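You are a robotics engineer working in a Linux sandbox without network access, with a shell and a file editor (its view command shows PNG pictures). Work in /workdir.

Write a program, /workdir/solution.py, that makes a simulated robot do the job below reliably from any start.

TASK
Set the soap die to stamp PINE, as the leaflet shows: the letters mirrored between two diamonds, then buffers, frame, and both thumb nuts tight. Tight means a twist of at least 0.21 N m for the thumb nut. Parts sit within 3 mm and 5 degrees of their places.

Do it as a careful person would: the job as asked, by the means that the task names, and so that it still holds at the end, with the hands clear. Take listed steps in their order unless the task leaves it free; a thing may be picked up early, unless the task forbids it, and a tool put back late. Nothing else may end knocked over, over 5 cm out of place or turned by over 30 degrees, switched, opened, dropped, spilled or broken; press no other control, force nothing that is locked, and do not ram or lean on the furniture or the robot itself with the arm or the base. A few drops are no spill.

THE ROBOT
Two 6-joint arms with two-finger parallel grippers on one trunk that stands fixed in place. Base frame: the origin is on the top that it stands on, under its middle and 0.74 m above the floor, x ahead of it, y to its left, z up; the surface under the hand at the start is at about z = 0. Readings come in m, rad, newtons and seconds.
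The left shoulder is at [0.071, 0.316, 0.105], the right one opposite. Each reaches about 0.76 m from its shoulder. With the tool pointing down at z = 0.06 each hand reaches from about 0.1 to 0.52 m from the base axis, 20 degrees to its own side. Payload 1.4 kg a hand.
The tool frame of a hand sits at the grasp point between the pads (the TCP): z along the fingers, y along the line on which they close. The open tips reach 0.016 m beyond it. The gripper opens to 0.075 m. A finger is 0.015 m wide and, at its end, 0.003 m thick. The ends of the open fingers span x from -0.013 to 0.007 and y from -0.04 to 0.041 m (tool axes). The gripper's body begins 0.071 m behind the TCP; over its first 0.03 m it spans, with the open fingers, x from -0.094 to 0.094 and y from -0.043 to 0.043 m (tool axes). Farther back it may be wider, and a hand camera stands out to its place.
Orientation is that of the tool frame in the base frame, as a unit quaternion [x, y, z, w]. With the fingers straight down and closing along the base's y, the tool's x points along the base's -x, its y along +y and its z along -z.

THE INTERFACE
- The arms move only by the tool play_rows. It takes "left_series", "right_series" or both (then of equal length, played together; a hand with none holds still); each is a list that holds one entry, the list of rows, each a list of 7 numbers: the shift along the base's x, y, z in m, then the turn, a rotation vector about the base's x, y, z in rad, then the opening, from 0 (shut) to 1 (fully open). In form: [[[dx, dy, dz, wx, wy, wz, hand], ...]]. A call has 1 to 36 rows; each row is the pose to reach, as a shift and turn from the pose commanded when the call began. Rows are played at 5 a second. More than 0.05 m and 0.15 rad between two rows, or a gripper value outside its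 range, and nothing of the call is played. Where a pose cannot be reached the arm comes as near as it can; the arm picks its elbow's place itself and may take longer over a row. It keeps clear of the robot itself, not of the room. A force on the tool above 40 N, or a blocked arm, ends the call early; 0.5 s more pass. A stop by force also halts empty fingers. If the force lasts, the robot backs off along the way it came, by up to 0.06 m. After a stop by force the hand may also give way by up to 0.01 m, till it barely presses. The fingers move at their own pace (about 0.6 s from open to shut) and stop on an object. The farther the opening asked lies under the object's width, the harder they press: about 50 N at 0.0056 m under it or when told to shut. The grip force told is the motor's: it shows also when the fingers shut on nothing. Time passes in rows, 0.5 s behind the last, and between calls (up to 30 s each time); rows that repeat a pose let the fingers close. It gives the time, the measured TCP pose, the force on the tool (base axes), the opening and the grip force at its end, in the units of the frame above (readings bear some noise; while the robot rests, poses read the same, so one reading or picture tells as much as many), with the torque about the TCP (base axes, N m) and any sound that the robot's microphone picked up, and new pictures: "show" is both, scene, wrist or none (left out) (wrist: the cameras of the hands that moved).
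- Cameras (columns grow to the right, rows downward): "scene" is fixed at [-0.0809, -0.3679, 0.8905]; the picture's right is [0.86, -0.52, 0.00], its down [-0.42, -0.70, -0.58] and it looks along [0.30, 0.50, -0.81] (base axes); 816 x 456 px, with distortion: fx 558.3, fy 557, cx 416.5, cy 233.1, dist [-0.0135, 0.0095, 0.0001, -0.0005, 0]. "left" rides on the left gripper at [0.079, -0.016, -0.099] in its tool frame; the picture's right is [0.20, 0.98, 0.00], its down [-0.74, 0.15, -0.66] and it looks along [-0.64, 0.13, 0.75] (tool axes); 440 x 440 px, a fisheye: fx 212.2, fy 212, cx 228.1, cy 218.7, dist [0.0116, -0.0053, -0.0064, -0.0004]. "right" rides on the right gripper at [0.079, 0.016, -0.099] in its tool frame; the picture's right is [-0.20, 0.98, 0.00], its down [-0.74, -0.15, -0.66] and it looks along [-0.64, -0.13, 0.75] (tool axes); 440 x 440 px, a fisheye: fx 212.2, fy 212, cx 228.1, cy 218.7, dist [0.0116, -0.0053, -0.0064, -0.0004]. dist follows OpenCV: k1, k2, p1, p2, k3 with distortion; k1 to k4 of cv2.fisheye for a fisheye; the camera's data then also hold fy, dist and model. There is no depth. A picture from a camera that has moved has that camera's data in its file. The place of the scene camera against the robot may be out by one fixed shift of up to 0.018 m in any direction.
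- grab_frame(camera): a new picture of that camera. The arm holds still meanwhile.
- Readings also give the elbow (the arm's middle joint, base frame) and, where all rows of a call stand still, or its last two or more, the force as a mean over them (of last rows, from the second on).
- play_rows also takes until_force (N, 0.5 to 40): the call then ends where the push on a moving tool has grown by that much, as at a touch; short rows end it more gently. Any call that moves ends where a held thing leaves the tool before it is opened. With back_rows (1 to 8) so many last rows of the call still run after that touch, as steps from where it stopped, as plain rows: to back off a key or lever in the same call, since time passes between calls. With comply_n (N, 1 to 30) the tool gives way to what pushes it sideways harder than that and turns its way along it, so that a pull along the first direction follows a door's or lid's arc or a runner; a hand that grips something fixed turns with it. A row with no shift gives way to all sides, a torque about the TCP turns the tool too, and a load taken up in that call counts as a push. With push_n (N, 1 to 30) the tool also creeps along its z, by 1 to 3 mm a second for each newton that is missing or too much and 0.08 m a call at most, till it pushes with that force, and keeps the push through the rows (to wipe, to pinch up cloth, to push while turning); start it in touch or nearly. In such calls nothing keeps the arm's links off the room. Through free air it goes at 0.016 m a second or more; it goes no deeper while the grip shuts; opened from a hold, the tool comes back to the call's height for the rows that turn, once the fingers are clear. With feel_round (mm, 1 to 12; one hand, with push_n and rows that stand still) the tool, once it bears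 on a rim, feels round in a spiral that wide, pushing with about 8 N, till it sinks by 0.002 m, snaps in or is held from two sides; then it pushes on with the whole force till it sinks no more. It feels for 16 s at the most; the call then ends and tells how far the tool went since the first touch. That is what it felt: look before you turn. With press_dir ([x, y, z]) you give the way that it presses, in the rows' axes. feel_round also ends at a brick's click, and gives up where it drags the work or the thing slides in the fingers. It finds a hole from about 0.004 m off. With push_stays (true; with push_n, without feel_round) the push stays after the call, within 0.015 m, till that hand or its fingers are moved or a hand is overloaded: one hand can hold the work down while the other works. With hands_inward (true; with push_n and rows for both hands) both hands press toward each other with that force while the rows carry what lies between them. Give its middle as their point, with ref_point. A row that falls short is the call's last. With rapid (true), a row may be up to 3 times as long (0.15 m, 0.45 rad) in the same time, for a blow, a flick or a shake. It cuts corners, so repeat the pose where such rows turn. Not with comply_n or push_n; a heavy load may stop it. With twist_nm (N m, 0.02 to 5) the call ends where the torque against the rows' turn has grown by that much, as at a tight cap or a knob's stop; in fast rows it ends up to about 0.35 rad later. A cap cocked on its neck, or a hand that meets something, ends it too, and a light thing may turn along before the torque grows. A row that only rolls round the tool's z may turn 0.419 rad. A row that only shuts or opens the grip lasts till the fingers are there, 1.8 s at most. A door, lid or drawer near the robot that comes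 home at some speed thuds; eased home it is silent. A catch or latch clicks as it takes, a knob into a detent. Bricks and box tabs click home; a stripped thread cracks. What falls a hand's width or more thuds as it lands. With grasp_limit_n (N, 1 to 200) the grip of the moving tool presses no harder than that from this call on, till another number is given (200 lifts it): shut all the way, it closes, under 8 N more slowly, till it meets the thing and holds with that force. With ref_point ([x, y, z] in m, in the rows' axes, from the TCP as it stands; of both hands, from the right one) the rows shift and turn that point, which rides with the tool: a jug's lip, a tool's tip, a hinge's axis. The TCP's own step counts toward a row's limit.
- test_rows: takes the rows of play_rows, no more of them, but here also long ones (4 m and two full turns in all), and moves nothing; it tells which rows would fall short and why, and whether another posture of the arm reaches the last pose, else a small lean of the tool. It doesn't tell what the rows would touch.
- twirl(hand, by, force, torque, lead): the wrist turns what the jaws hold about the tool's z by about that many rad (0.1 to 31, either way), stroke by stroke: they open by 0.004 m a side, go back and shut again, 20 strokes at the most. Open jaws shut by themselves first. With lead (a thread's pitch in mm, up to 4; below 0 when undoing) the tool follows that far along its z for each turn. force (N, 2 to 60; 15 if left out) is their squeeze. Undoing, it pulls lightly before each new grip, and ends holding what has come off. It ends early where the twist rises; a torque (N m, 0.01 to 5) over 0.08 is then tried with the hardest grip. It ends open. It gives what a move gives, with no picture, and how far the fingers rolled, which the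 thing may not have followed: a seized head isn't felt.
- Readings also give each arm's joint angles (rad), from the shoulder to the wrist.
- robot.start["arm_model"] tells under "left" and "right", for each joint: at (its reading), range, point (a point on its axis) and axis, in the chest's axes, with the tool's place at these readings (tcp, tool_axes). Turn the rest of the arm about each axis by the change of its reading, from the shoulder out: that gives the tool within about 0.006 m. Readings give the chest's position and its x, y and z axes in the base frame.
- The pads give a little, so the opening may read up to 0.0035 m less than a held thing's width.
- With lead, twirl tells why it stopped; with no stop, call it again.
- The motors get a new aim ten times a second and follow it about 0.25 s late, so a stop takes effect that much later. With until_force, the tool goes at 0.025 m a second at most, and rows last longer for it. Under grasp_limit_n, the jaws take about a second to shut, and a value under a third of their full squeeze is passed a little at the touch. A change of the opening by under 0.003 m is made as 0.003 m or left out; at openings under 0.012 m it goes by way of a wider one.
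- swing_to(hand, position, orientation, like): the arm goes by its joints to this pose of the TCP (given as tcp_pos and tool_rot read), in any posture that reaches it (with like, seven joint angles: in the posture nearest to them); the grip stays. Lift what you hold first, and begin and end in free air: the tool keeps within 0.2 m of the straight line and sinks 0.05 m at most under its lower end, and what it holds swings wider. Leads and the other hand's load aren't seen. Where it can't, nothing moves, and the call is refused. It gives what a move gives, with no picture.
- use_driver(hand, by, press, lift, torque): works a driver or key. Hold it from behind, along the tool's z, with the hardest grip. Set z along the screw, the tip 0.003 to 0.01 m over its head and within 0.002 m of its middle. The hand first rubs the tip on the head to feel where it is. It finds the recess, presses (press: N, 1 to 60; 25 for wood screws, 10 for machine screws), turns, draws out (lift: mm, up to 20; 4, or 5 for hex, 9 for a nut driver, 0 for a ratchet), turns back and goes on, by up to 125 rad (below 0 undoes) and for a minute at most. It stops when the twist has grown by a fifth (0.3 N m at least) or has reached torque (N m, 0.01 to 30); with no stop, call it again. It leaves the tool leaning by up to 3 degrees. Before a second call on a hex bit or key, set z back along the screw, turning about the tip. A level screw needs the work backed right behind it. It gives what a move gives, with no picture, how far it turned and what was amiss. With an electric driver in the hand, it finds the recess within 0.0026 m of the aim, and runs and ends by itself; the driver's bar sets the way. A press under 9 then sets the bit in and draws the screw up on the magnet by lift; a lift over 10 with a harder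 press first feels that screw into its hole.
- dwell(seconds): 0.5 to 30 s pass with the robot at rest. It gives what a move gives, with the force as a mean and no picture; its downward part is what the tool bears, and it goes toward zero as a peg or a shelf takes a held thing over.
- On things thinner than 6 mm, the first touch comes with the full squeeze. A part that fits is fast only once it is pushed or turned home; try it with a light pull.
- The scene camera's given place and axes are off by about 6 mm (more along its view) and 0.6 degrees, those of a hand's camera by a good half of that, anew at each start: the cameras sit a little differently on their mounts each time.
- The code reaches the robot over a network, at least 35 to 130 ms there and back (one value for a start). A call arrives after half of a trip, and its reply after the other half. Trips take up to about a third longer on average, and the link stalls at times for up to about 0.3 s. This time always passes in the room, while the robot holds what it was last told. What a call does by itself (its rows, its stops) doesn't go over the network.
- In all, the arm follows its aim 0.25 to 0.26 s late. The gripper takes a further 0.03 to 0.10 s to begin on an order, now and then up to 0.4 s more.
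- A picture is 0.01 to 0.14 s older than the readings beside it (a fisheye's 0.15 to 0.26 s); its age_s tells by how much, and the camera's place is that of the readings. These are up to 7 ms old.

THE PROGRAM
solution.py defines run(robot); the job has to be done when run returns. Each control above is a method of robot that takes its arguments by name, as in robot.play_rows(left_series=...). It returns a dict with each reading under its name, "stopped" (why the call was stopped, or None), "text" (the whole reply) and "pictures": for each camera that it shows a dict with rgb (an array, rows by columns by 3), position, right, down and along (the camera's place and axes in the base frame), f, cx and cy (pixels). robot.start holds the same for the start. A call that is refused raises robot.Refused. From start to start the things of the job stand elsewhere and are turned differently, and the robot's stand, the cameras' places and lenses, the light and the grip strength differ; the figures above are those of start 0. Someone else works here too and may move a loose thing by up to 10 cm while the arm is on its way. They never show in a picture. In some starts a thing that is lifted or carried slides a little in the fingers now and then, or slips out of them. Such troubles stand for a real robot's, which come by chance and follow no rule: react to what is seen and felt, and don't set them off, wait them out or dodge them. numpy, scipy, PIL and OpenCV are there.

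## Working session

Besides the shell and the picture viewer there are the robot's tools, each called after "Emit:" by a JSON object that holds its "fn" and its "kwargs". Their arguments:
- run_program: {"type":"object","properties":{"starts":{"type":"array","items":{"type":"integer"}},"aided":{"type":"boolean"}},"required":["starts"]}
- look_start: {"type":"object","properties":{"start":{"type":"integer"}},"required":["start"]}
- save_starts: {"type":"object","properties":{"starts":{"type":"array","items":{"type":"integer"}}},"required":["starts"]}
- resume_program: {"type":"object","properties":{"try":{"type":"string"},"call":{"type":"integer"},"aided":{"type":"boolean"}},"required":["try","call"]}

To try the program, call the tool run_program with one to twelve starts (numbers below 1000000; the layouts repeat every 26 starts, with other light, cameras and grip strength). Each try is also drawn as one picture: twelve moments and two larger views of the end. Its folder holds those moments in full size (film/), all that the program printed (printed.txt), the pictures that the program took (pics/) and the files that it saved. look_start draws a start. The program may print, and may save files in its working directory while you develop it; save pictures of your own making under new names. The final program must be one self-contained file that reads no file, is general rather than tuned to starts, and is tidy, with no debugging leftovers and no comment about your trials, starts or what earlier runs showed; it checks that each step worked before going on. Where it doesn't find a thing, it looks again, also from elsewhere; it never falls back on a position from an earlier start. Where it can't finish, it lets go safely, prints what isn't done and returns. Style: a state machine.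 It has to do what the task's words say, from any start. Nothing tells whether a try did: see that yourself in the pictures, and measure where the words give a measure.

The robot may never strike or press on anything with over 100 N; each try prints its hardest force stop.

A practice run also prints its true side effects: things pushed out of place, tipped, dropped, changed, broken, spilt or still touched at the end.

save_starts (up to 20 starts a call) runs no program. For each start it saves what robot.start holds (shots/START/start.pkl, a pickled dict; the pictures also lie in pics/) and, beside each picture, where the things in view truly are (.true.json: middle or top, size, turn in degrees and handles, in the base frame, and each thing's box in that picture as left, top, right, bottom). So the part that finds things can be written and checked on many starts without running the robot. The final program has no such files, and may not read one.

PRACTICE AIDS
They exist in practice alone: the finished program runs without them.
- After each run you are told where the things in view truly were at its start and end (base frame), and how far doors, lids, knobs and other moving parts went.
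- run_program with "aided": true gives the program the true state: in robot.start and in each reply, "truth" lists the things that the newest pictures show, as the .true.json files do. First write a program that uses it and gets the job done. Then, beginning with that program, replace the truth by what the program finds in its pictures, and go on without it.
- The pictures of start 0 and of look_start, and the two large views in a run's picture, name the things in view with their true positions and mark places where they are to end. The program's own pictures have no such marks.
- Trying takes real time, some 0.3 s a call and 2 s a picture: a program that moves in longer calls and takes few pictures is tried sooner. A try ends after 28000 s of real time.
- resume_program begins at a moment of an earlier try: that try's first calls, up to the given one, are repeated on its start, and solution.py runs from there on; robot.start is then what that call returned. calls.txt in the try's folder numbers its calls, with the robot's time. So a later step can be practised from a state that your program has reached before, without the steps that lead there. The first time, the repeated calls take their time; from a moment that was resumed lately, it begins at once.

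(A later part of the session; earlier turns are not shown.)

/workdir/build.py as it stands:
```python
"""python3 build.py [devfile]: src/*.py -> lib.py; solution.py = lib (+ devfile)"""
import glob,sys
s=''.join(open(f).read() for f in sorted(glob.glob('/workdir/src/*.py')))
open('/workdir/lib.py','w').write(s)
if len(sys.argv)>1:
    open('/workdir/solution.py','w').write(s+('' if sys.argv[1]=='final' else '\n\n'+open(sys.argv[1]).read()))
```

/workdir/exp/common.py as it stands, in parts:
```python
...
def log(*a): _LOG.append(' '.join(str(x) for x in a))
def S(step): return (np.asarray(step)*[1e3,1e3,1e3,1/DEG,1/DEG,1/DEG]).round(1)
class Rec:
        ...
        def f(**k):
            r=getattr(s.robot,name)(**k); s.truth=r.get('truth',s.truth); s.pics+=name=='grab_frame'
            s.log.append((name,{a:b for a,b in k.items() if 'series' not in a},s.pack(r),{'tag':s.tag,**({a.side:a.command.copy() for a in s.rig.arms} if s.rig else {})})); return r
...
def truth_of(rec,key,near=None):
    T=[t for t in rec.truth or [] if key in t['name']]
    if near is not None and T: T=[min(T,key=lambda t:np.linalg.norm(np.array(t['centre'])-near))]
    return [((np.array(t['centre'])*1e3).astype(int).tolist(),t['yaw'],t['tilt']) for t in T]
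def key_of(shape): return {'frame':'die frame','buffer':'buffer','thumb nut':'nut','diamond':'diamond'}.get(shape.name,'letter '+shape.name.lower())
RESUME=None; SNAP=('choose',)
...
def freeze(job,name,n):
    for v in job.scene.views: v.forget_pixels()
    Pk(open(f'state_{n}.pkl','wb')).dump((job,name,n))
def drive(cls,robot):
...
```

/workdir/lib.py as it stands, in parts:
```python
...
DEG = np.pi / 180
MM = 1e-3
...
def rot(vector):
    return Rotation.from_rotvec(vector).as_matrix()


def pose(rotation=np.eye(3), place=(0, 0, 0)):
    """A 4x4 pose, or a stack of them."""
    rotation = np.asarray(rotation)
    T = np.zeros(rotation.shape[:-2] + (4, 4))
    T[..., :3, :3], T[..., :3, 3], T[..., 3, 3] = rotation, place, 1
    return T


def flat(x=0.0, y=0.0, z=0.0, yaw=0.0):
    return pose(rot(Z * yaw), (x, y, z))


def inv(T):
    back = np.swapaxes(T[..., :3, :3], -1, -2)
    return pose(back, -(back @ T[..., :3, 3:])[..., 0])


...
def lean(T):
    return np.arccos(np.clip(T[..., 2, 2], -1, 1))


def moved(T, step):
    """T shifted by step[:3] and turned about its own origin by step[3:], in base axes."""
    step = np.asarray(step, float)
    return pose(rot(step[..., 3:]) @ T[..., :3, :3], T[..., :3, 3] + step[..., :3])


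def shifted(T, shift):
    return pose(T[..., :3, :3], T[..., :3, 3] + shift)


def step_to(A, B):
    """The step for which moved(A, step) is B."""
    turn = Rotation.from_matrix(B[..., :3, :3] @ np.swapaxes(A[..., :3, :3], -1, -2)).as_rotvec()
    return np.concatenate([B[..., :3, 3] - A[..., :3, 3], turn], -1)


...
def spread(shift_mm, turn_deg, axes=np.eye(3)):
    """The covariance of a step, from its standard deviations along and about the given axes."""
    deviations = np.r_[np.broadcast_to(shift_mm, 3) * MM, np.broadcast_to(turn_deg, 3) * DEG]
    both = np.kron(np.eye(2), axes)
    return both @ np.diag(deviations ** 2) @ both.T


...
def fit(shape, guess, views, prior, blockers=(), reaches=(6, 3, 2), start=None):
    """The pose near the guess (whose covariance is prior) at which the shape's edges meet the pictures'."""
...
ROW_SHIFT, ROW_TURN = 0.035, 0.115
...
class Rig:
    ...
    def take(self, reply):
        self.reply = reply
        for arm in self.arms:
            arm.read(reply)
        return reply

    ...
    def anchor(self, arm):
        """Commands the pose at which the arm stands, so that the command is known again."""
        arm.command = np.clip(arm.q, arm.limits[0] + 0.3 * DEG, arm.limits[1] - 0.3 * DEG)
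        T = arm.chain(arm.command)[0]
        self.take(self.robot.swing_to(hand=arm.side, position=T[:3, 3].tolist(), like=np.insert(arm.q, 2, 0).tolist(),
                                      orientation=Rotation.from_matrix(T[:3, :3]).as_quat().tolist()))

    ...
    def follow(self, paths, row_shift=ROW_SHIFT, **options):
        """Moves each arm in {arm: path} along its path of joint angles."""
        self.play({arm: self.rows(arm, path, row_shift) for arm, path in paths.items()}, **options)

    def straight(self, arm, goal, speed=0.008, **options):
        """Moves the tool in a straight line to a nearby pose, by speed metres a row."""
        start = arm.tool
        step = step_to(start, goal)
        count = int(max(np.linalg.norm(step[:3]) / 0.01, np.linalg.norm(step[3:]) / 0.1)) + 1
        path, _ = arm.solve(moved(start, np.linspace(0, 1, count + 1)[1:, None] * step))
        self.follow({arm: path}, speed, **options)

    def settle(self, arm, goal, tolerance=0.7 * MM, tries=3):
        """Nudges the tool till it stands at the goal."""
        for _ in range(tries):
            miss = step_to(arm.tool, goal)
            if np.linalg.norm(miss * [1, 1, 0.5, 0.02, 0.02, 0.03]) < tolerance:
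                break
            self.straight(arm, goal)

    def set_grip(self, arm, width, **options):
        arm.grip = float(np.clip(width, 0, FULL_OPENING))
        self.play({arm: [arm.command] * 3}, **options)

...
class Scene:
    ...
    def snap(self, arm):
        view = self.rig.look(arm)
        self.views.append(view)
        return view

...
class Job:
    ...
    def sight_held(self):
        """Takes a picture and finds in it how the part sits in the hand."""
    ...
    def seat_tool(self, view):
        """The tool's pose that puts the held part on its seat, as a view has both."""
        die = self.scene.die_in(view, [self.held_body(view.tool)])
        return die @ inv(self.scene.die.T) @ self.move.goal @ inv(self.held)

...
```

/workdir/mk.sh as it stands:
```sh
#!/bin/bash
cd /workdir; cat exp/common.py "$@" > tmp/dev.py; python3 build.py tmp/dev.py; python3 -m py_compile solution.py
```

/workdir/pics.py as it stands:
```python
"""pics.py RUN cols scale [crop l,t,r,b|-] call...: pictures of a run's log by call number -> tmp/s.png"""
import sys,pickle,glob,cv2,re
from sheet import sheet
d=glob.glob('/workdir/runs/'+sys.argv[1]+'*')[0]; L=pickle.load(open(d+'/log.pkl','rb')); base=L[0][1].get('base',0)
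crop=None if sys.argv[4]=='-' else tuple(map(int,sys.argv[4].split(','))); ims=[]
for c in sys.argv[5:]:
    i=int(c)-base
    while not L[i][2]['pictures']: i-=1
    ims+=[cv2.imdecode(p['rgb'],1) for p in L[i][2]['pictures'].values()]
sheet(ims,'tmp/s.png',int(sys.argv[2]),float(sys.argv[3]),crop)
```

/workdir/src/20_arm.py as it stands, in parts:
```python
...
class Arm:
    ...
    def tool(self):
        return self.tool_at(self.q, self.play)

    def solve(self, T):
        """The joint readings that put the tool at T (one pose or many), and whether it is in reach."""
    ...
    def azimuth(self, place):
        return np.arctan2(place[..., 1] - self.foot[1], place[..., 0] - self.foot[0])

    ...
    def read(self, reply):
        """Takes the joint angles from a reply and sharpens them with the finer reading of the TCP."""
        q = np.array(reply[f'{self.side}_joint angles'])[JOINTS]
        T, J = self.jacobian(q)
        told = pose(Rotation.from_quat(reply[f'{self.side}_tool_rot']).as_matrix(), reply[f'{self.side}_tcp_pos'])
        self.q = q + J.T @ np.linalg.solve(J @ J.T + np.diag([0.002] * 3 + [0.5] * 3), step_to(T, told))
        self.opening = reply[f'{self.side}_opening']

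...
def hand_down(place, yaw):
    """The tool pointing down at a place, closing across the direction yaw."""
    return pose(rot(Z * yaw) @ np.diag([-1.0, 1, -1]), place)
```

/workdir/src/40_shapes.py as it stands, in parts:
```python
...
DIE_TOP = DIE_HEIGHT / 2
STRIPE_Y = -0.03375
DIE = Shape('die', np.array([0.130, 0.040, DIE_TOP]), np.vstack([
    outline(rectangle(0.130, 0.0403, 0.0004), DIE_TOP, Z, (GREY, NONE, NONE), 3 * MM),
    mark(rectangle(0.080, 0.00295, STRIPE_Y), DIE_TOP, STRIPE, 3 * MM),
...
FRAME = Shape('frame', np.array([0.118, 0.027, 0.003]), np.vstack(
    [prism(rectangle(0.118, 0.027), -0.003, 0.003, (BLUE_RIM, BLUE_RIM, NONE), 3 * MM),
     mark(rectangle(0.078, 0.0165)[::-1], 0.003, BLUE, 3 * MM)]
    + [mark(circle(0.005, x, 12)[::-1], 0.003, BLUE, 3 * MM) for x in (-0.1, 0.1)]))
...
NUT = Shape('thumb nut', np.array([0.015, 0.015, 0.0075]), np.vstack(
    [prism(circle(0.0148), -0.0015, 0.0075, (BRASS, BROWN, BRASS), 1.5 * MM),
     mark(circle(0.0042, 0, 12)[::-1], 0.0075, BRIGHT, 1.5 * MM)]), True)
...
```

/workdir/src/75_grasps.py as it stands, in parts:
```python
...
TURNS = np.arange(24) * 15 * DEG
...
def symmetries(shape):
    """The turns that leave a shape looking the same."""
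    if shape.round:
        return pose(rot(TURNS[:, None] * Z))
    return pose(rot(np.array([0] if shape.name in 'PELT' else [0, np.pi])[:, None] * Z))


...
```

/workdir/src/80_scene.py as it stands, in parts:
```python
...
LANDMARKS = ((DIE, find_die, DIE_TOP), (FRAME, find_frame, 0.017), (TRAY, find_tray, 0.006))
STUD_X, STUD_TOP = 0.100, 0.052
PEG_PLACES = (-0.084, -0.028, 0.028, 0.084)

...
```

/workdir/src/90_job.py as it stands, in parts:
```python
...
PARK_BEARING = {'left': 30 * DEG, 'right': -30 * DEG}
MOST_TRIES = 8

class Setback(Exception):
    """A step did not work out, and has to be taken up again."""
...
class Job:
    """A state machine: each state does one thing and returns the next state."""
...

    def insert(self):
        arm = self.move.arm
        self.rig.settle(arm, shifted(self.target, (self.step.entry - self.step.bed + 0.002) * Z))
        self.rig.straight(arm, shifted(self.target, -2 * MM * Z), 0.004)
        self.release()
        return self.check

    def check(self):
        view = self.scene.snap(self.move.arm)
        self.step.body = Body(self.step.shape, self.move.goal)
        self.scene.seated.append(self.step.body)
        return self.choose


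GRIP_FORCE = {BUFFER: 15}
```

View /workdir/tmp/s.png

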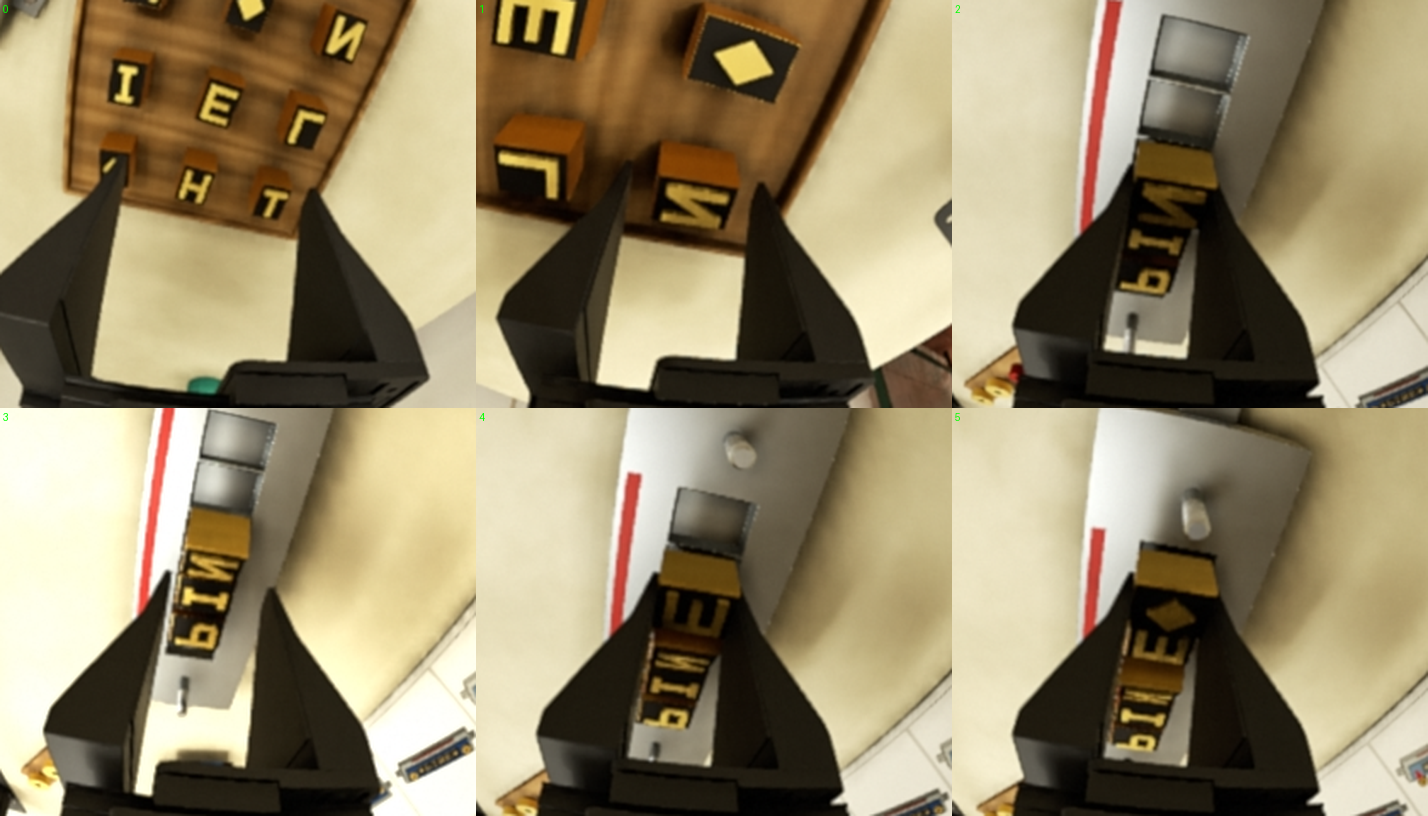

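```bash
cd /workdir && cat > exp/dev.py <<'E'
class Dev(Job):
    def after(s,name):
        m=s.move; x=''
        if name in('choose','survey'): return
        if name=='locate': x=f"{s.part.place*1e3} lean {lean(s.part.T)/DEG:.0f}"
        if name=='plan': x=f"{m.arm.side} final={m.final} cost {m.cost:.1f} lean {np.arctan2(-m.hold[0,2],-m.hold[2,2])/DEG:.0f} x {m.hold[0,3]*1e3:.0f} to {m.goal[:3,3]*1e3} j6 {m.arm.solve(m.body.T@m.hold)[0][5]/DEG:.0f} {m.arm.solve(m.goal@m.hold)[0][5]/DEG:.0f}"
        if name=='reach': x=f"{S(step_to(m.body.T@m.hold,m.arm.tool))} sup {s.last.support:.2f}"
        if name in('grasp','carry','aim'): x=f"held {S(step_to(inv(m.hold),s.held))} sup {s.last.support:.2f} {s.last.count} open {m.arm.opening} F {s.rig.reply[m.arm.side+'_grasp_force']}"
        if name=='aim': x+=f" miss {S(step_to(s.target,m.arm.tool))}"
        if name=='check': x=truth_of(s.rec,key_of(s.step.shape),s.step.body.place)
        if name=='learn_arms': x=[(b.shape.name[:3],*(b.place*1e3).round().astype(int).tolist()) for b in [s.scene.die]+s.scene.loose if len(b.shape.name)>1]
        log(s.rec.n,s.step and s.step.name,name,x)
def run(robot): drive(Exp,robot)
E
cat > exp/e4.py <<'E'
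SNAP=('choose','insert')
class Exp(Dev):
    def __init__(s,r):
        Dev.__init__(s,r); s.steps=s.steps[6:]
    def insert(s):
        arm,rig=s.move.arm,s.rig; e=s.step.entry-s.step.bed; rng=np.random.default_rng(0)
        for k in range(8):
            off=np.r_[rot(Z*k*2.4)[:2,0]*(0 if k<2 else 2*MM),0]
            rig.settle(arm,shifted(s.target,off+(e+.003)*Z))
            a=step_to(s.target,arm.tool)
            rig.straight(arm,shifted(s.target,off+(e-.006)*Z),.003)
            b=step_to(s.target,arm.tool); x=''
            if b[2]>e-.003:
                t0=rig.reply['time_s']
                r=rig.take(rig.robot.play_rows(show='none',push_n=6,feel_round=5,**{arm.side+'_series':[[[0,0,0,0,0,0,0]]*2]}))
                x=f"felt {r['time_s']-t0:.1f}s {S(step_to(s.target,arm.tool))} {r['stopped']} {[l for l in r['text'].split(chr(10)) if not l.startswith(('left_','right_','chest','time','left joints','right joints'))]}"
                rig.anchor(arm)
            log(k,'off',off[:2]*1e3,'above',S(a)[:3],'pressed',S(b)[:3],x)
            rig.straight(arm,shifted(arm.tool,(s.target[2,3]+e+.007-arm.tool[2,3])*Z))
            s.target=s.seat_tool(s.sight_held()); log('   held',S(step_to(inv(s.move.hold),s.held)),s.target[:3,3]*1e3)
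        return None
E
./mk.sh exp/dev.py exp/e4.py
```

```text
(no output)
```

Emit:
{"fn": "run_program", "kwargs": {"starts": [3], "aided": true}}

```text
start 3: the program ran to its end; ended at 229 s after 103 calls; force stops 0; side effects: die buffer0 is still touched; picture: runs/013_start3/film.png
truly, at the start (base frame, m): letter n type block middle [0.28, 0.147, 0.019], turned -91.0 degrees; diamond type block middle [0.275, 0.091, 0.019], turned -96.0 degrees; letter p type block middle [0.271, 0.036, 0.019], turned 84.0 degrees; letter e type block middle [0.337, 0.087, 0.019], turned -98.0 degrees; letter i type block middle [0.333, 0.031, 0.019], turned -93.0 degrees; diamond type block middle [0.395, 0.026, 0.019], turned -90.0 degrees; die frame middle [0.375, -0.605, 0.017], turned -74.0 degrees; rubber buffer middle [0.231, -0.451, 0.014], turned -87.0 degrees; rubber buffer middle [0.234, -0.507, 0.014], turned -87.0 degrees; thumb nut middle [0.237, -0.563, 0.016], turned -87.0 degrees; thumb nut middle [0.24, -0.619, 0.016], turned -87.0 degrees; peg board middle [0.236, -0.535, 0.008], turned -87.0 degrees; letter t type block middle [0.403, 0.138, 0.019], turned 87.0 degrees; letter l type block middle [0.341, 0.143, 0.019], turned -92.0 degrees; letter h type block middle [0.399, 0.082, 0.019], turned -97.0 degrees; type tray middle [0.337, 0.087, 0.006], turned -94.0 degrees
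truly, at the end (base frame, m): letter n type block middle [0.28, 0.147, 0.019], turned -91.0 degrees; diamond type block middle [0.275, 0.091, 0.019], turned -96.0 degrees; letter p type block middle [0.271, 0.036, 0.019], turned 84.0 degrees; letter e type block middle [0.337, 0.087, 0.019], turned -98.0 degrees; letter i type block middle [0.333, 0.031, 0.019], turned -93.0 degrees; diamond type block middle [0.395, 0.026, 0.019], turned -90.0 degrees; die frame middle [0.375, -0.605, 0.017], turned -74.0 degrees; rubber buffer middle [0.318, -0.151, 0.065], turned -26.0 degrees; rubber buffer middle [0.234, -0.507, 0.014], turned -87.0 degrees; thumb nut middle [0.237, -0.563, 0.016], turned -87.0 degrees; thumb nut middle [0.24, -0.619, 0.016], turned -87.0 degrees; type tray middle [0.337, 0.087, 0.006], turned -94.0 degrees; letter h type block middle [0.399, 0.082, 0.019], turned -97.0 degrees; letter l type block middle [0.341, 0.143, 0.019], turned -92.0 degrees; letter t type block middle [0.403, 0.138, 0.019], turned 87.0 degrees; soap die leaflet middle [0.604, -0.361, 0.133], turned -80.0 degrees
```

```bash
cd /workdir && cat $(ls -d runs/* | tail -1)/log.txt | cut -c1-420
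```

```text
34 None learn_arms [('die', 327, -242, 10), ('fra', 388, -598, 17), ('dia', 397, 34, 19), ('dia', 276, 97, 14), ('thu', 250, -557, 15), ('thu', 253, -614, 15), ('buf', 242, -445, 14), ('buf', 247, -503, 12)]
39 left buffer locate [ 241.6 -445.3   14.7] lean 0
39 left buffer plan right final=True cost 0.8 lean -0 x 0 to [ 325.6 -142.3   26. ] j6 -6 -2
44 left buffer reach [-0.5  0.6 -1.   0.3  0.3  0.2] sup 0.85
48 left buffer grasp held [-1.7  0.  -1.   0.  -0.4  0. ] sup 0.86 39 open 0.0209 F 13.7
50 left buffer carry held [-1.7  0.2 -0.6  0.  -0.8  0. ] sup 0.81 25 open 0.0209 F 13.6
51 left buffer aim held [-1.8  0.2 -0.6 -0.  -0.7  0. ] sup 0.78 25 open 0.0209 F 13.6 miss [-0.  -1.  38.7 -0.3  0.2 -0.2]
0 off [0. 0.] above [ 0.2 -0.4 34.4] pressed [-0.5 -0.5 24.7] 
   held [-1.9  0.3 -0.5  0.  -0.7  0. ] [ 324.4 -143.7   40.6]
1 off [-0.  0.] above [ 0.5 -0.2 34.7] pressed [-0.4 -0.6 24.8] 
   held [-1.9  0.2 -0.4 -0.  -0.6  0. ] [ 324.2 -143.5   40.6]
2 off [ 0.2 -2. ] above [ 0.5 -1.6 34.3] pressed [-0.4 -0.9 24.5] 
   held [-2.   0.1 -0.4 -0.  -0.7 -0. ] [ 324.1 -142.8   40.8]
3 off [1.2 1.6] above [ 1.9  0.4 34.5] pressed [ 2.4  1.4 31.7] felt 17.0s [ 5.  -1.  30.9  1.1  1.  -0.4] None ['the right tool went since the first touch: [0.001, -0.0002, -0.0004]']
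   held [-1.9  0.1 -0.3 -0.1 -0.5 -0. ] [ 324.3 -143.7   40.9]
4 off [-2.  -0.3] above [-1.9 -0.9 34.3] pressed [-1.2 -1.1 31.6] felt 16.8s [ 1.2 -2.8 31.4  0.9  1.4 -0.2] None ['the right tool went since the first touch: [0.0008, -0.0002, 0.0]']
   held [-2.1  0.1 -0.3 -0.1 -0.5 -0. ] [ 323.7 -143.    40.9]
5 off [ 1.7 -1.1] above [ 1.7 -1.5 34.7] pressed [ 1.6 -1.6 31.2] felt 17.1s [ 3.8 -3.8 30.8  1.2  1.1 -0.3] None ['the right tool went since the first touch: [0.0007, -0.0004, -0.0002]']
   held [-2.2  0.  -0.2 -0.1 -0.4 -0. ] [ 324.  -144.1   41. ]
6 off [-0.5  1.9] above [-0.4  2.5 35.1] pressed [-0.5  0.8 24.7] 
   held [-2.3  0.  -0.1 -0.1 -0.3 -0. ] [ 323.7 -143.6   40.7]
7 off [-0.9 -1.8] above [-1.7 -1.3 34.4] pressed [-1.5 -0.9 31.3] felt 16.8s [ 0.3 -2.5 31.2  0.9  1.6 -0.2] None ['the right tool went since the first touch: [0.0007, -0.0002, 0.0001]']
   held [-2.4  0.  -0.1 -0.1 -0.4 -0. ] [ 323.  -142.9   40.8]
103 left buffer insert 
real 269 s, cpu 4 s pics 32
```

```bash
cd /workdir
python3 - <<'E'
p='/workdir/src/75_grasps.py'; s=open(p).read()
s=s.replace('''    """The turns that leave a shape looking the same."""
    if shape.round:
        return pose(rot(TURNS[:, None] * Z))
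    return pose(rot(np.array([0] if shape.name in 'PELT' else [0, np.pi])[:, None] * Z))
''','''    """The turns that make no difference to a part."""
    return pose(rot(TURNS[:None if shape.round else 1, None] * Z))
''')
s+='''

class Search:
    """Guesses at how far a seat lies from where it was seen; each miss rules out those that would have fitted."""

    def __init__(self, shape, axes):
        reach = 0 if shape.round else STUD_X if shape is FRAME else shape.half[0]
        self.ends = np.outer((-1, 1), reach * axes[:, 0])
        scatter = np.random.default_rng(0).standard_t(4, (1500, 6))
        self.guesses = scatter * [0.8 * MM, 0.8 * MM, 0, 0, 0, 0.25 * DEG if shape is FRAME else 0]
        self.guesses[0] = 0
        self.weights = np.ones(len(self.guesses))

    def fits(self, tried):
        """For each guess (columns), how likely a part at each tried offset (rows) is to go in."""
        off = tried[:, None] - self.guesses
        worst = np.max([np.linalg.norm((off[..., :3] + np.cross(off[..., 3:] * Z, end))[..., :2], axis=-1)
                        for end in self.ends], 0)
        return 1 / (1 + (worst / (1.1 * MM)) ** 4)

    def best(self):
        return self.guesses[np.argmax(self.fits(self.guesses[:300]) @ self.weights)]

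    def missed(self, tried):
        self.weights *= 1 - 0.85 * self.fits(tried[None])[0]
'''
open(p,'w').write(s)

p='/workdir/src/80_scene.py'; s=open(p).read()
s=s.replace("STUD_X, STUD_TOP = 0.100, 0.052\n","")
open(p,'w').write(s)
p='/workdir/src/40_shapes.py'; s=open(p).read()
s=s.replace("STRIPE_Y = -0.03375\n","STRIPE_Y = -0.03375\nSTUD_X, STUD_TOP = 0.100, 0.052\n")
open(p,'w').write(s)

p='/workdir/src/90_job.py'; s=open(p).read()
i=s.index("    def insert(self):"); j=s.index("    def check(self):")
s=s[:i]+'''    def insert(self):
        """Dabs the part at its seat, a little elsewhere after each miss, till it sinks in."""
        arm, rim = self.move.arm, self.step.entry - self.step.bed
        search = Search(self.step.shape, self.move.goal[:3, :3])
        for dab in range(MOST_DABS):
            aim = moved(self.target, search.best())
            self.rig.settle(arm, shifted(aim, (rim + 2.5 * MM) * Z))
            self.rig.straight(arm, shifted(aim, (rim - 6.5 * MM) * Z), 0.003)
            off = step_to(self.target, arm.tool)
            self.note_dab(off)
            if off[2] < rim - 3.5 * MM:
                return self.press_home
            search.missed(off)
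            self.rig.straight(arm, shifted(arm.tool, (rim + 3.5 * MM - off[2]) * Z))
            if dab % 2 == 0:
                self.target = self.seat_tool(self.sight_held())
        raise Setback('it does not go in')

    def press_home(self):
        arm = self.move.arm
        down = shifted(self.target, step_to(self.target, arm.tool)[:3] * [0.7, 0.7, 0] - 4 * MM * Z)
        self.rig.straight(arm, down, 0.005)
        self.release()
        return self.check

'''+s[j:]
s=s.replace("MOST_TRIES = 8","MOST_TRIES, MOST_DABS = 8, 14")
open(p,'w').write(s)
p='/workdir/exp/dev.py'; s=open(p).read()
s=s.replace("def run(robot)","""    def note_dab(s,off): log('   dab',S(off),'rim',round((s.step.entry-s.step.bed)*1e3),'F',s.rig.reply[s.move.arm.side+'_ft_force'],'held',S(step_to(inv(s.move.hold),s.held)))
    def release(s):
        a=s.move.arm
        if s.move.final: log('   at release',S(step_to(s.target,a.tool)),s.rig.reply[a.side+'_ft_force'])
        Job.release(s)
def run(robot)""")
open(p,'w').write(s)
E
cat > exp/e5.py <<'E'
SNAP=('choose','insert'); RESUME='/workdir/runs/013_start3/state_51.pkl'
class Exp(Dev):
    def insert(s): return None if s.step.shape is NUT else Dev.insert(s)
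E
./mk.sh exp/dev.py exp/e5.py; ls runs/013_start3/*.pkl; sed -n '50,52p' runs/013_start3/calls.txt
```

```text
runs/013_start3/log.pkl
runs/013_start3/state_34.pkl
runs/013_start3/state_51.pkl
50 93.8 s play_rows
51 93.8 s grab_frame
52 95.5 s play_rows
```

Emit:
{"fn": "resume_program", "kwargs": {"try": "013_start3", "call": 51, "aided": true}}

```text
start 3: the program ran to its end; ended at 222 s after 72 calls; force stops 0; side effects: die nut0 is still touched; picture: runs/014_start3/film.png
truly, at the start (base frame, m): letter n type block middle [0.28, 0.147, 0.019], turned -91.0 degrees; diamond type block middle [0.275, 0.091, 0.019], turned -96.0 degrees; letter p type block middle [0.271, 0.036, 0.019], turned 84.0 degrees; letter e type block middle [0.337, 0.087, 0.019], turned -98.0 degrees; letter i type block middle [0.333, 0.031, 0.019], turned -93.0 degrees; diamond type block middle [0.395, 0.026, 0.019], turned -90.0 degrees; die frame middle [0.375, -0.605, 0.017], turned -74.0 degrees; rubber buffer middle [0.231, -0.451, 0.014], turned -87.0 degrees; rubber buffer middle [0.234, -0.507, 0.014], turned -87.0 degrees; thumb nut middle [0.237, -0.563, 0.016], turned -87.0 degrees; thumb nut middle [0.24, -0.619, 0.016], turned -87.0 degrees; peg board middle [0.236, -0.535, 0.008], turned -87.0 degrees; letter t type block middle [0.403, 0.138, 0.019], turned 87.0 degrees; letter l type block middle [0.341, 0.143, 0.019], turned -92.0 degrees; letter h type block middle [0.399, 0.082, 0.019], turned -97.0 degrees; type tray middle [0.337, 0.087, 0.006], turned -94.0 degrees
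truly, at the end (base frame, m): letter n type block middle [0.28, 0.147, 0.019], turned -91.0 degrees; diamond type block middle [0.275, 0.091, 0.019], turned -96.0 degrees; letter p type block middle [0.271, 0.036, 0.019], turned 84.0 degrees; letter e type block middle [0.337, 0.087, 0.019], turned -98.0 degrees; letter i type block middle [0.333, 0.031, 0.019], turned -93.0 degrees; diamond type block middle [0.395, 0.026, 0.019], turned -90.0 degrees; die frame middle [0.319, -0.25, 0.035], turned 90.0 degrees; thumb nut middle [0.321, -0.149, 0.065], turned -4.0 degrees; thumb nut middle [0.24, -0.619, 0.016], turned -87.0 degrees; type tray middle [0.337, 0.087, 0.006], turned -94.0 degrees; letter h type block middle [0.399, 0.082, 0.019], turned -97.0 degrees; letter l type block middle [0.341, 0.143, 0.019], turned -92.0 degrees; letter t type block middle [0.403, 0.138, 0.019], turned 87.0 degrees; soap die leaflet middle [0.604, -0.361, 0.133], turned -80.0 degrees; peg board middle [0.235, -0.535, 0.008], turned -87.0 degrees; tall cup middle [0.67, 0.3, 0.048], turned -90.0 degrees
```

```bash
cd /workdir && ls -d runs/* | tail -1; cat $(ls -d runs/* | tail -1)/log.txt | cut -c1-260
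```

```text
runs/014_start3
   dab [-0.6 -0.4 24.2 -0.1  0.1 -0. ] rim 32 F [0.0, -0.3, -0.2] held [-1.8  0.2 -0.6 -0.  -0.7  0. ]
55 left buffer insert 
   at release [-0.4 -0.4  0.2  0.1 -0.1 -0.1] [1.3, -0.5, 2.6]
58 left buffer press_home 
59 left buffer check [([320, -151, 26], -25.0, 0)]
63 right buffer locate [ 245.3 -500.8   15.5] lean 1
63 right buffer plan right final=True cost 0.8 lean -0 x 0 to [ 328.6 -342.3   26. ] j6 2 2
69 right buffer reach [ 0.1  0.8 -0.3  0.1 -0.   0.1] sup 0.87
73 right buffer grasp held [-1.   0.   0.1  0.  -0.1  0. ] sup 0.87 39 open 0.0209 F 14.2
75 right buffer carry held [-1.1  0.1  0.3 -0.  -0.1 -0. ] sup 0.85 25 open 0.0209 F 13.8
76 right buffer aim held [-1.1  0.1  0.6 -0.  -0.3 -0. ] sup 0.85 25 open 0.0209 F 13.8 miss [-0.7 -0.7 37.7  0.2 -0.2 -0.1]
   dab [-0.4  0.3 24.7  0.   0.2  0. ] rim 32 F [-0.7, 0.1, -0.6] held [-1.1  0.1  0.6 -0.  -0.3 -0. ]
80 right buffer insert 
   at release [0.1 0.2 0.1 0.  0.1 0. ] [0.0, 0.2, 3.6]
83 right buffer press_home 
84 right buffer check [([319, -350, 26], -51.0, 0)]
84 frame locate [ 388.5 -598.    17. ] lean 0
84 frame plan right final=True cost 0.7 lean -0 x 0 to [ 327.1 -242.3   35. ] j6 27 -72
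89 frame reach [ 0.   0.1  1.4 -0.1  0.2 -0.1] sup 0.84
93 frame grasp held [0.1 0.  1.2 0.  0.1 0. ] sup 0.78 303 open 0.0534 F 55.4
96 frame carry held [ 0.1  0.1  1.6  0.2  0.  -0.2] sup 0.81 267 open 0.0534 F 55.4
97 frame aim held [ 0.2  0.2  1.5  0.7  0.  -0.2] sup 0.77 266 open 0.0534 F 55.4 miss [-0.6  0.9 23.6  0.1 -0.1 -0.3]
   dab [-0.7  0.   9.9 -0.2  0.6  0.1] rim 20 F [-1.1, 0.5, -1.9] held [ 0.2  0.2  1.5  0.7  0.  -0.2]
101 frame insert 
   at release [ 0.5  0.3 -0.  -0.1 -0.  -0. ] [1.5, -0.1, 3.7]
104 frame press_home 
105 frame check [([319, -250, 35], 90.0, 0)]
109 left thumb nut locate [ 249.7 -556.8   16. ] lean 0
109 left thumb nut plan right final=True cost 0.0 lean -0 x 0 to [ 325.6 -142.3   45.5] j6 -3 -2
116 left thumb nut reach [-0.1  0.7 -0.2  0.1  0.1  0.1] sup 0.85
120 left thumb nut grasp held [-1.2  0.  -0.2  0.  -0.2  0. ] sup 0.76 92 open 0.0289 F 55.4
122 left thumb nut carry held [-0.9  0.1 -0.3  0.1 -0.1 -0. ] sup 0.50 56 open 0.0289 F 54.6
123 left thumb nut aim held [-1.   0.2 -0.4  0.  -0.3  0. ] sup 0.49 57 open 0.0289 F 54.6 miss [-0.1  0.6 20.1  0.1 -0.1 -0.3]
123 left thumb nut insert 
real 114 s, cpu 2 s pics 22
```

```bash
cd /workdir
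tail -2 runs/014_start3/calls.txt; cat > exp/e6.py <<'E'
SNAP=(); RESUME='/workdir/runs/014_start3/state_123.pkl'
class Exp(Dev):
    def insert(s):
        arm,rig=s.move.arm,s.rig; side=arm.side
        axis=(s.target@s.held)[:3,3]
        def turned(T,a): return flat(*axis[:2],0,a)@flat(*-axis[:2])@T
        def show(tag):
            r=rig.reply; n=arm.tool@s.held
            log(tag,'t',r['time_s'],'j6 %.1f'%(arm.q[5]/DEG),'nut',(n[:3,3]-axis)*1e3,'lean %.1f'%(lean(n)/DEG),'F',r[side+'_ft_force'],'M',r[side+'_wrist_torque'],'open',arm.opening)
        rim=s.step.entry-s.step.bed
        T=turned(s.target,85*DEG-arm.q[5])
        rig.follow({arm:arm.solve(np.array([shifted(turned(s.target,a),(rim+.006)*Z) for a in np.linspace(0,85*DEG-arm.q[5],12)]))[0]})
        s.target=T=s.seat_tool(s.sight_held()) if 0 else T
        rig.settle(arm,shifted(T,(rim+.0025)*Z)); show('above')
        rig.straight(arm,shifted(T,(rim-.0065)*Z),.003); show('pressed')
        for k in range(4):
            z=(arm.tool@s.held)[2,3]-axis[2]
            path=arm.solve(np.array([shifted(turned(T,-a*DEG),(z-.004)*Z) for a in np.linspace(k*42.5,(k+1)*42.5,6)[1:]]))[0]
            rig.follow({arm:path}); show('turned')
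        s.scene.snap(arm); log(truth_of(s.rec,'nut',axis))
        for by in (6.3,12.6):
            r=rig.take(rig.robot.twirl(hand=side,by=by,force=20,lead=1.5)); show('twirl'); log(r['stopped'],[l for l in r['text'].split(chr(10)) if not l.startswith(('left','right','chest','time'))])
            s.scene.snap(arm); log(truth_of(s.rec,'nut',axis))
E
./mk.sh exp/dev.py exp/e6.py
```

```text
122 221.5 s play_rows
123 221.6 s grab_frame
```

Emit:
{"fn": "resume_program", "kwargs": {"try": "014_start3", "call": 123, "aided": true}}

```text
start 3: the program ran to its end; ended at 378 s after 14 calls; force stops 0; side effects: none; picture: runs/015_start3/film.png
truly, at the start (base frame, m): letter n type block middle [0.28, 0.147, 0.019], turned -91.0 degrees; diamond type block middle [0.275, 0.091, 0.019], turned -96.0 degrees; letter p type block middle [0.271, 0.036, 0.019], turned 84.0 degrees; letter e type block middle [0.337, 0.087, 0.019], turned -98.0 degrees; letter i type block middle [0.333, 0.031, 0.019], turned -93.0 degrees; diamond type block middle [0.395, 0.026, 0.019], turned -90.0 degrees; die frame middle [0.375, -0.605, 0.017], turned -74.0 degrees; rubber buffer middle [0.231, -0.451, 0.014], turned -87.0 degrees; rubber buffer middle [0.234, -0.507, 0.014], turned -87.0 degrees; thumb nut middle [0.237, -0.563, 0.016], turned -87.0 degrees; thumb nut middle [0.24, -0.619, 0.016], turned -87.0 degrees; peg board middle [0.236, -0.535, 0.008], turned -87.0 degrees; letter t type block middle [0.403, 0.138, 0.019], turned 87.0 degrees; letter l type block middle [0.341, 0.143, 0.019], turned -92.0 degrees; letter h type block middle [0.399, 0.082, 0.019], turned -97.0 degrees; type tray middle [0.337, 0.087, 0.006], turned -94.0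 degrees
truly, at the end (base frame, m): letter n type block middle [0.28, 0.147, 0.019], turned -91.0 degrees; diamond type block middle [0.275, 0.091, 0.019], turned -96.0 degrees; letter p type block middle [0.271, 0.036, 0.019], turned 84.0 degrees; letter e type block middle [0.337, 0.087, 0.019], turned -98.0 degrees; letter i type block middle [0.333, 0.031, 0.019], turned -93.0 degrees; die frame middle [0.321, -0.249, 0.035], turned 90.0 degrees; thumb nut middle [0.32, -0.15, 0.051], turned -24.0 degrees; thumb nut middle [0.24, -0.619, 0.016], turned -87.0 degrees; type tray middle [0.337, 0.087, 0.006], turned -94.0 degrees; letter h type block middle [0.399, 0.082, 0.019], turned -97.0 degrees; letter l type block middle [0.341, 0.143, 0.019], turned -92.0 degrees; letter t type block middle [0.403, 0.138, 0.019], turned 87.0 degrees; soap die leaflet middle [0.604, -0.361, 0.133], turned -80.0 degrees; peg board middle [0.235, -0.535, 0.008], turned -87.0 degrees; tall cup middle [0.67, 0.3, 0.048], turned -90.0 degrees
```

```bash
cd /workdir && ls -d runs/* | tail -1; cat $(ls -d runs/* | tail -1)/log.txt | cut -c1-360
```

```text
runs/015_start3
above t 230.9 j6 -81.9 nut [-0.8 -0.1 16.7] lean 0.2 F [0.5, 0.2, -0.2] M [0.03, 0.08, 0.02] open 0.0289
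pressed t 233.2 j6 -81.9 nut [ 0.1 -1.   8.2] lean 0.2 F [-1.0, -0.9, -1.2] M [0.05, -0.19, 0.0] open 0.0289
turned t 236.0 j6 -42.4 nut [ 0.  -0.6  7.9] lean 0.3 F [0.4, 0.3, 1.8] M [0.05, 0.0, 0.03] open 0.0289
turned t 238.8 j6 -5.0 nut [-0.  -0.5  7.4] lean 0.2 F [0.8, 0.1, 1.1] M [0.15, 0.02, -0.01] open 0.0289
turned t 241.7 j6 32.5 nut [-0.2  0.3  7.3] lean 0.3 F [-1.3, -0.6, 1.2] M [0.27, -0.11, 0.01] open 0.0289
turned t 244.5 j6 72.0 nut [-0.2  0.6  7. ] lean 0.4 F [0.3, -1.2, 1.6] M [0.14, -0.13, 0.05] open 0.0289
[([320, -150, 52], -86.0, 0)]
twirl t 311.2 j6 89.2 nut [ 1.  -1.9 -3. ] lean 1.3 F [1.6, 1.0, -0.4] M [0.04, 0.08, 0.05] open 0.0747
None ['fingers rolled: 2.827', 'strokes: 3']
[([320, -150, 52], 117.0, 0)]
twirl t 378.1 j6 88.4 nut [ 3.7 -4.7 -5.5] lean 1.8 F [1.7, 0.9, 0.1] M [-0.02, 0.05, -0.01] open 0.075
None ['fingers rolled: 2.443', 'strokes: 3']
[([320, -150, 51], -24.0, 0)]
137 left thumb nut insert 
real 190 s, cpu 1 s pics 3
```

```bash
cd /workdir
cat > exp/e7.py <<'E'
SNAP=(); RESUME='/workdir/runs/014_start3/state_123.pkl'
class Exp(Dev):
    def insert(s):
        arm,rig=s.move.arm,s.rig; side=arm.side
        axis=(s.target@s.held)[:3,3]
        def turned(T,a): return flat(*axis[:2],0,a)@flat(*-axis[:2])@T
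        def show(tag):
            r=rig.reply; n=arm.tool
            log(tag,s.rec.n,'t',r['time_s'],'j6 %.1f lag %.1f'%(arm.q[5]/DEG,(arm.command-arm.q)[5]/DEG),(n[:3,3]-axis)*1e3,'F',r[side+'_ft_force'],'Mz',r[side+'_wrist_torque'][2],'open',arm.opening,r[side+'_grasp_force'],[k for k in r if 'sound' in k or 'heard' in k])
        rim=s.step.entry-s.step.bed
        T=turned(s.target,100*DEG+arm.q[5])
        rig.follow({arm:arm.solve(np.array([shifted(turned(s.target,a),(rim+.006)*Z) for a in np.linspace(0,100*DEG+arm.q[5],12)]))[0]})
        rig.settle(arm,shifted(T,(rim+.0025)*Z))
        rig.straight(arm,shifted(T,(rim-.0095)*Z),.003)
        rig.follow({arm:arm.solve(np.array([shifted(turned(T,-a*DEG),.003*Z) for a in np.linspace(0,200,21)[1:]]))[0]}); show('first')
        az=arm.azimuth(axis)
        def at(j,dz=0): return hand_down(axis*[1,1,0]+(.0615+dz)*Z,az-j*DEG)
        global ROW_TURN
        for k in range(12):
            rig.set_grip(arm,.044)
            rig.follow({arm:arm.solve(np.array([at(j) for j in np.linspace(100,-100,21)]))[0]})
            v=s.scene.snap(arm); f=fit(NUT,flat(*axis[:2],.049),[v],spread((1,1,4),(.5,.5,5))); log('   seen z %.1f sup %.2f'%(f.T[2,3]*1e3,f.support),truth_of(s.rec,'nut',axis))
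            rig.set_grip(arm,0,grasp_limit_n=30)
            n=1 if k<6 else 5
            for c in range(n):
                path=arm.solve(np.array([at(j,-.001) for j in np.linspace(-100+200*c/n,-100+200*(c+1)/n,21)[1:]]))[0]
                try: rig.follow({arm:path},twist_nm=.3)
                except Stopped as e: log('stopped',e,s.rec.log[-2][2][side+'_wrist_torque']); show('stop'); break
                show('stroke %d'%k)
                if abs(rig.reply[side+'_wrist_torque'][2])>.3: break
            else: continue
            freeze(s,'insert',s.rec.n); return
E
./mk.sh exp/dev.py exp/e7.py
```

```text
(no output)
```

Emit:
{"fn": "resume_program", "kwargs": {"try": "014_start3", "call": 123, "aided": true}}

```text
start 3: the program ran to its end; ended at 477 s after 79 calls; force stops 0; side effects: none; picture: runs/016_start3/film.png
truly, at the start (base frame, m): letter n type block middle [0.28, 0.147, 0.019], turned -91.0 degrees; diamond type block middle [0.275, 0.091, 0.019], turned -96.0 degrees; letter p type block middle [0.271, 0.036, 0.019], turned 84.0 degrees; letter e type block middle [0.337, 0.087, 0.019], turned -98.0 degrees; letter i type block middle [0.333, 0.031, 0.019], turned -93.0 degrees; diamond type block middle [0.395, 0.026, 0.019], turned -90.0 degrees; die frame middle [0.375, -0.605, 0.017], turned -74.0 degrees; rubber buffer middle [0.231, -0.451, 0.014], turned -87.0 degrees; rubber buffer middle [0.234, -0.507, 0.014], turned -87.0 degrees; thumb nut middle [0.237, -0.563, 0.016], turned -87.0 degrees; thumb nut middle [0.24, -0.619, 0.016], turned -87.0 degrees; peg board middle [0.236, -0.535, 0.008], turned -87.0 degrees; letter t type block middle [0.403, 0.138, 0.019], turned 87.0 degrees; letter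 l type block middle [0.341, 0.143, 0.019], turned -92.0 degrees; letter h type block middle [0.399, 0.082, 0.019], turned -97.0 degrees; type tray middle [0.337, 0.087, 0.006], turned -94.0 degrees
truly, at the end (base frame, m): letter n type block middle [0.28, 0.147, 0.019], turned -91.0 degrees; diamond type block middle [0.275, 0.091, 0.019], turned -96.0 degrees; letter p type block middle [0.271, 0.036, 0.019], turned 84.0 degrees; letter e type block middle [0.337, 0.087, 0.019], turned -98.0 degrees; letter i type block middle [0.333, 0.031, 0.019], turned -93.0 degrees; diamond type block middle [0.395, 0.026, 0.019], turned -90.0 degrees; die frame middle [0.32, -0.25, 0.035], turned 90.0 degrees; thumb nut middle [0.32, -0.15, 0.046], turned 102.0 degrees; thumb nut middle [0.24, -0.619, 0.016], turned -87.0 degrees; type tray middle [0.337, 0.087, 0.006], turned -94.0 degrees; letter h type block middle [0.399, 0.082, 0.019], turned -97.0 degrees; letter l type block middle [0.341, 0.143, 0.019], turned -92.0 degrees; letter t type block middle [0.403, 0.138, 0.019], turned 87.0 degrees; soap die leaflet middle [0.604, -0.361, 0.133], turned -80.0 degrees; peg board middle [0.235, -0.535, 0.008], turned -87.0 degrees; tall cup middle [0.67, 0.3, 0.048], turned -90.0 degrees
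```

```bash
cd /workdir && ls -d runs/* | tail -1; cat $(ls -d runs/* | tail -1)/log.txt | cut -c1-260
```

```text
runs/016_start3
first 129 t 240.7 j6 90.9 lag 0.7 [-0.6  1.2 20. ] F [-1.2, -1.1, 2.6] Mz 0.04 open 0.0289 55.0 []
   seen z 51.4 sup 0.37 [([320, -150, 52], -106.0, 0)]
stroke 0 134 t 259.3 j6 89.1 lag 0.4 [-0.  -0.5 14.5] F [-0.2, -0.4, -0.5] Mz 0.1 open 0.0289 26.1 []
   seen z 51.6 sup 0.40 [([320, -150, 52], 57.0, 0)]
stroke 1 139 t 278.7 j6 89.2 lag 0.3 [-0.1 -0.7 14.6] F [-0.7, -0.8, 0.1] Mz 0.02 open 0.0285 26.9 []
   seen z 51.0 sup 0.48 [([320, -150, 51], -142.0, 0)]
stroke 2 144 t 298.3 j6 89.1 lag 0.4 [ 0.6 -0.7 14.3] F [0.6, 0.8, 0.4] Mz 0.03 open 0.0291 26.5 []
   seen z 49.9 sup 0.41 [([320, -150, 50], 18.0, 0)]
stroke 3 149 t 317.6 j6 89.0 lag 0.5 [ 0.1 -1.1 14.9] F [-1.5, -1.4, 0.1] Mz 0.03 open 0.0285 26.4 []
   seen z 49.5 sup 0.51 [([320, -150, 50], -178.0, 0)]
stroke 4 154 t 337.6 j6 89.3 lag 0.3 [ 0.1 -1.1 14.6] F [-0.6, -0.3, 0.2] Mz 0.05 open 0.0287 25.7 []
   seen z 49.2 sup 0.47 [([320, -150, 49], -19.0, 0)]
stroke 5 159 t 356.2 j6 89.1 lag 0.4 [ 0.4 -1.2 14.4] F [-1.7, -1.0, -0.5] Mz 0.02 open 0.0291 27.0 []
   seen z 48.4 sup 0.43 [([320, -150, 48], 142.0, 0)]
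stroke 6 164 t 370.4 j6 -56.0 lag 0.2 [-0.1  0.5 15.1] F [-0.3, -0.9, -0.7] Mz 0.03 open 0.0285 26.1 []
stroke 6 165 t 373.2 j6 -20.2 lag 0.4 [ 0.6  0.7 15. ] F [1.5, 0.8, 1.1] Mz 0.05 open 0.0285 26.1 []
stroke 6 166 t 376.1 j6 14.8 lag 0.4 [ 0.7  0.6 14.8] F [0.0, -2.2, -0.8] Mz 0.04 open 0.0283 25.8 []
stroke 6 167 t 378.9 j6 50.4 lag 0.7 [ 0.2  0.2 14.4] F [0.1, -2.0, 0.9] Mz 0.01 open 0.0283 26.5 []
stroke 6 168 t 381.7 j6 89.0 lag 0.5 [ 0.6 -1.3 14.3] F [0.7, 0.5, 0.9] Mz 0.0 open 0.0283 26.0 []
   seen z 48.3 sup 0.50 [([320, -150, 47], -56.0, 0)]
stroke 7 173 t 396.3 j6 -56.0 lag 0.2 [ 0.1  0.3 16.1] F [-2.4, -1.5, 0.3] Mz 0.05 open 0.0289 25.9 []
stroke 7 174 t 399.1 j6 -20.2 lag 0.3 [ 0.5  0.7 15.5] F [-1.8, 0.1, 0.6] Mz 0.02 open 0.0289 26.0 []
stroke 7 175 t 401.9 j6 14.6 lag 0.6 [ 0.9 -0.1 15.2] F [1.1, 0.3, 1.0] Mz 0.04 open 0.0289 25.7 []
stroke 7 176 t 404.8 j6 50.5 lag 0.7 [ 0.5 -0.1 15.1] F [1.3, -0.9, 0.3] Mz 0.0 open 0.0289 27.4 []
stroke 7 177 t 407.6 j6 88.9 lag 0.6 [ 0.3 -1.  14.9] F [1.6, -0.2, 1.9] Mz 0.06 open 0.0289 27.5 []
   seen z 47.1 sup 0.50 [([320, -150, 47], 103.0, 0)]
stroke 8 182 t 422.3 j6 -56.2 lag 0.4 [-0.   0.4 15.6] F [-0.6, 0.1, 0.2] Mz 0.04 open 0.0291 25.8 []
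stroke 8 183 t 425.2 j6 -20.1 lag 0.3 [ 0.1  0.7 15.5] F [0.4, 0.3, 0.7] Mz -0.02 open 0.0291 26.0 []
stroke 8 184 t 428.0 j6 14.7 lag 0.6 [ 0.9 -0.6 14.8] F [-0.9, -1.4, 0.0] Mz 0.02 open 0.0291 26.3 []
stroke 8 185 t 430.8 j6 50.6 lag 0.6 [ 0.1  0.6 14.7] F [-1.9, -0.7, 0.5] Mz 0.05 open 0.0291 25.7 []
stroke 8 186 t 433.6 j6 89.1 lag 0.5 [-0.4  0.3 14.4] F [-0.8, -0.7, 0.3] Mz 0.05 open 0.0289 25.3 []
   seen z 45.8 sup 0.50 [([320, -150, 46], -94.0, 0)]
stroke 9 191 t 448.2 j6 -56.3 lag 0.5 [ 0.  -0.1 15.3] F [-1.0, -1.0, 0.8] Mz 0.06 open 0.0287 25.8 []
stroke 9 192 t 451.0 j6 -20.2 lag 0.3 [ 0.6 -0.  15.1] F [0.9, 0.3, -0.1] Mz 0.02 open 0.0287 26.7 []
stroke 9 193 t 453.8 j6 14.8 lag 0.5 [-0.1  0.3 14.9] F [-0.6, -1.0, 0.0] Mz 0.03 open 0.0287 26.0 []
stroke 9 194 t 456.6 j6 49.2 lag 2.0 [ 0.   0.2 14.5] F [-0.5, -0.2, 0.0] Mz 0.18 open 0.0287 26.7 []
stroke 9 195 t 459.5 j6 87.3 lag 2.3 [ 0.9 -2.2 14.8] F [-1.4, -1.8, -0.6] Mz 0.24 open 0.0287 27.5 []
   seen z 45.9 sup 0.49 [([320, -150, 46], 103.0, 0)]
stroke 10 200 t 473.2 j6 -56.3 lag 0.5 [ 0.3  1.8 16.1] F [0.0, -0.1, 0.8] Mz 0.05 open 0.0285 25.7 []
stopped stopped in row 11 (right hand): the held thing left the tool; the commanded pose is now the measured one [0.02, -0.04, 0.01]
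stop 202 t 477.2 j6 -19.8 lag -0.1 [15.1 14.9 15.6] F [-0.8, 0.0, -1.5] Mz 0.02 open 0.0 42.7 []
202 left thumb nut insert 
real 335 s, cpu 1 s pics 11
```

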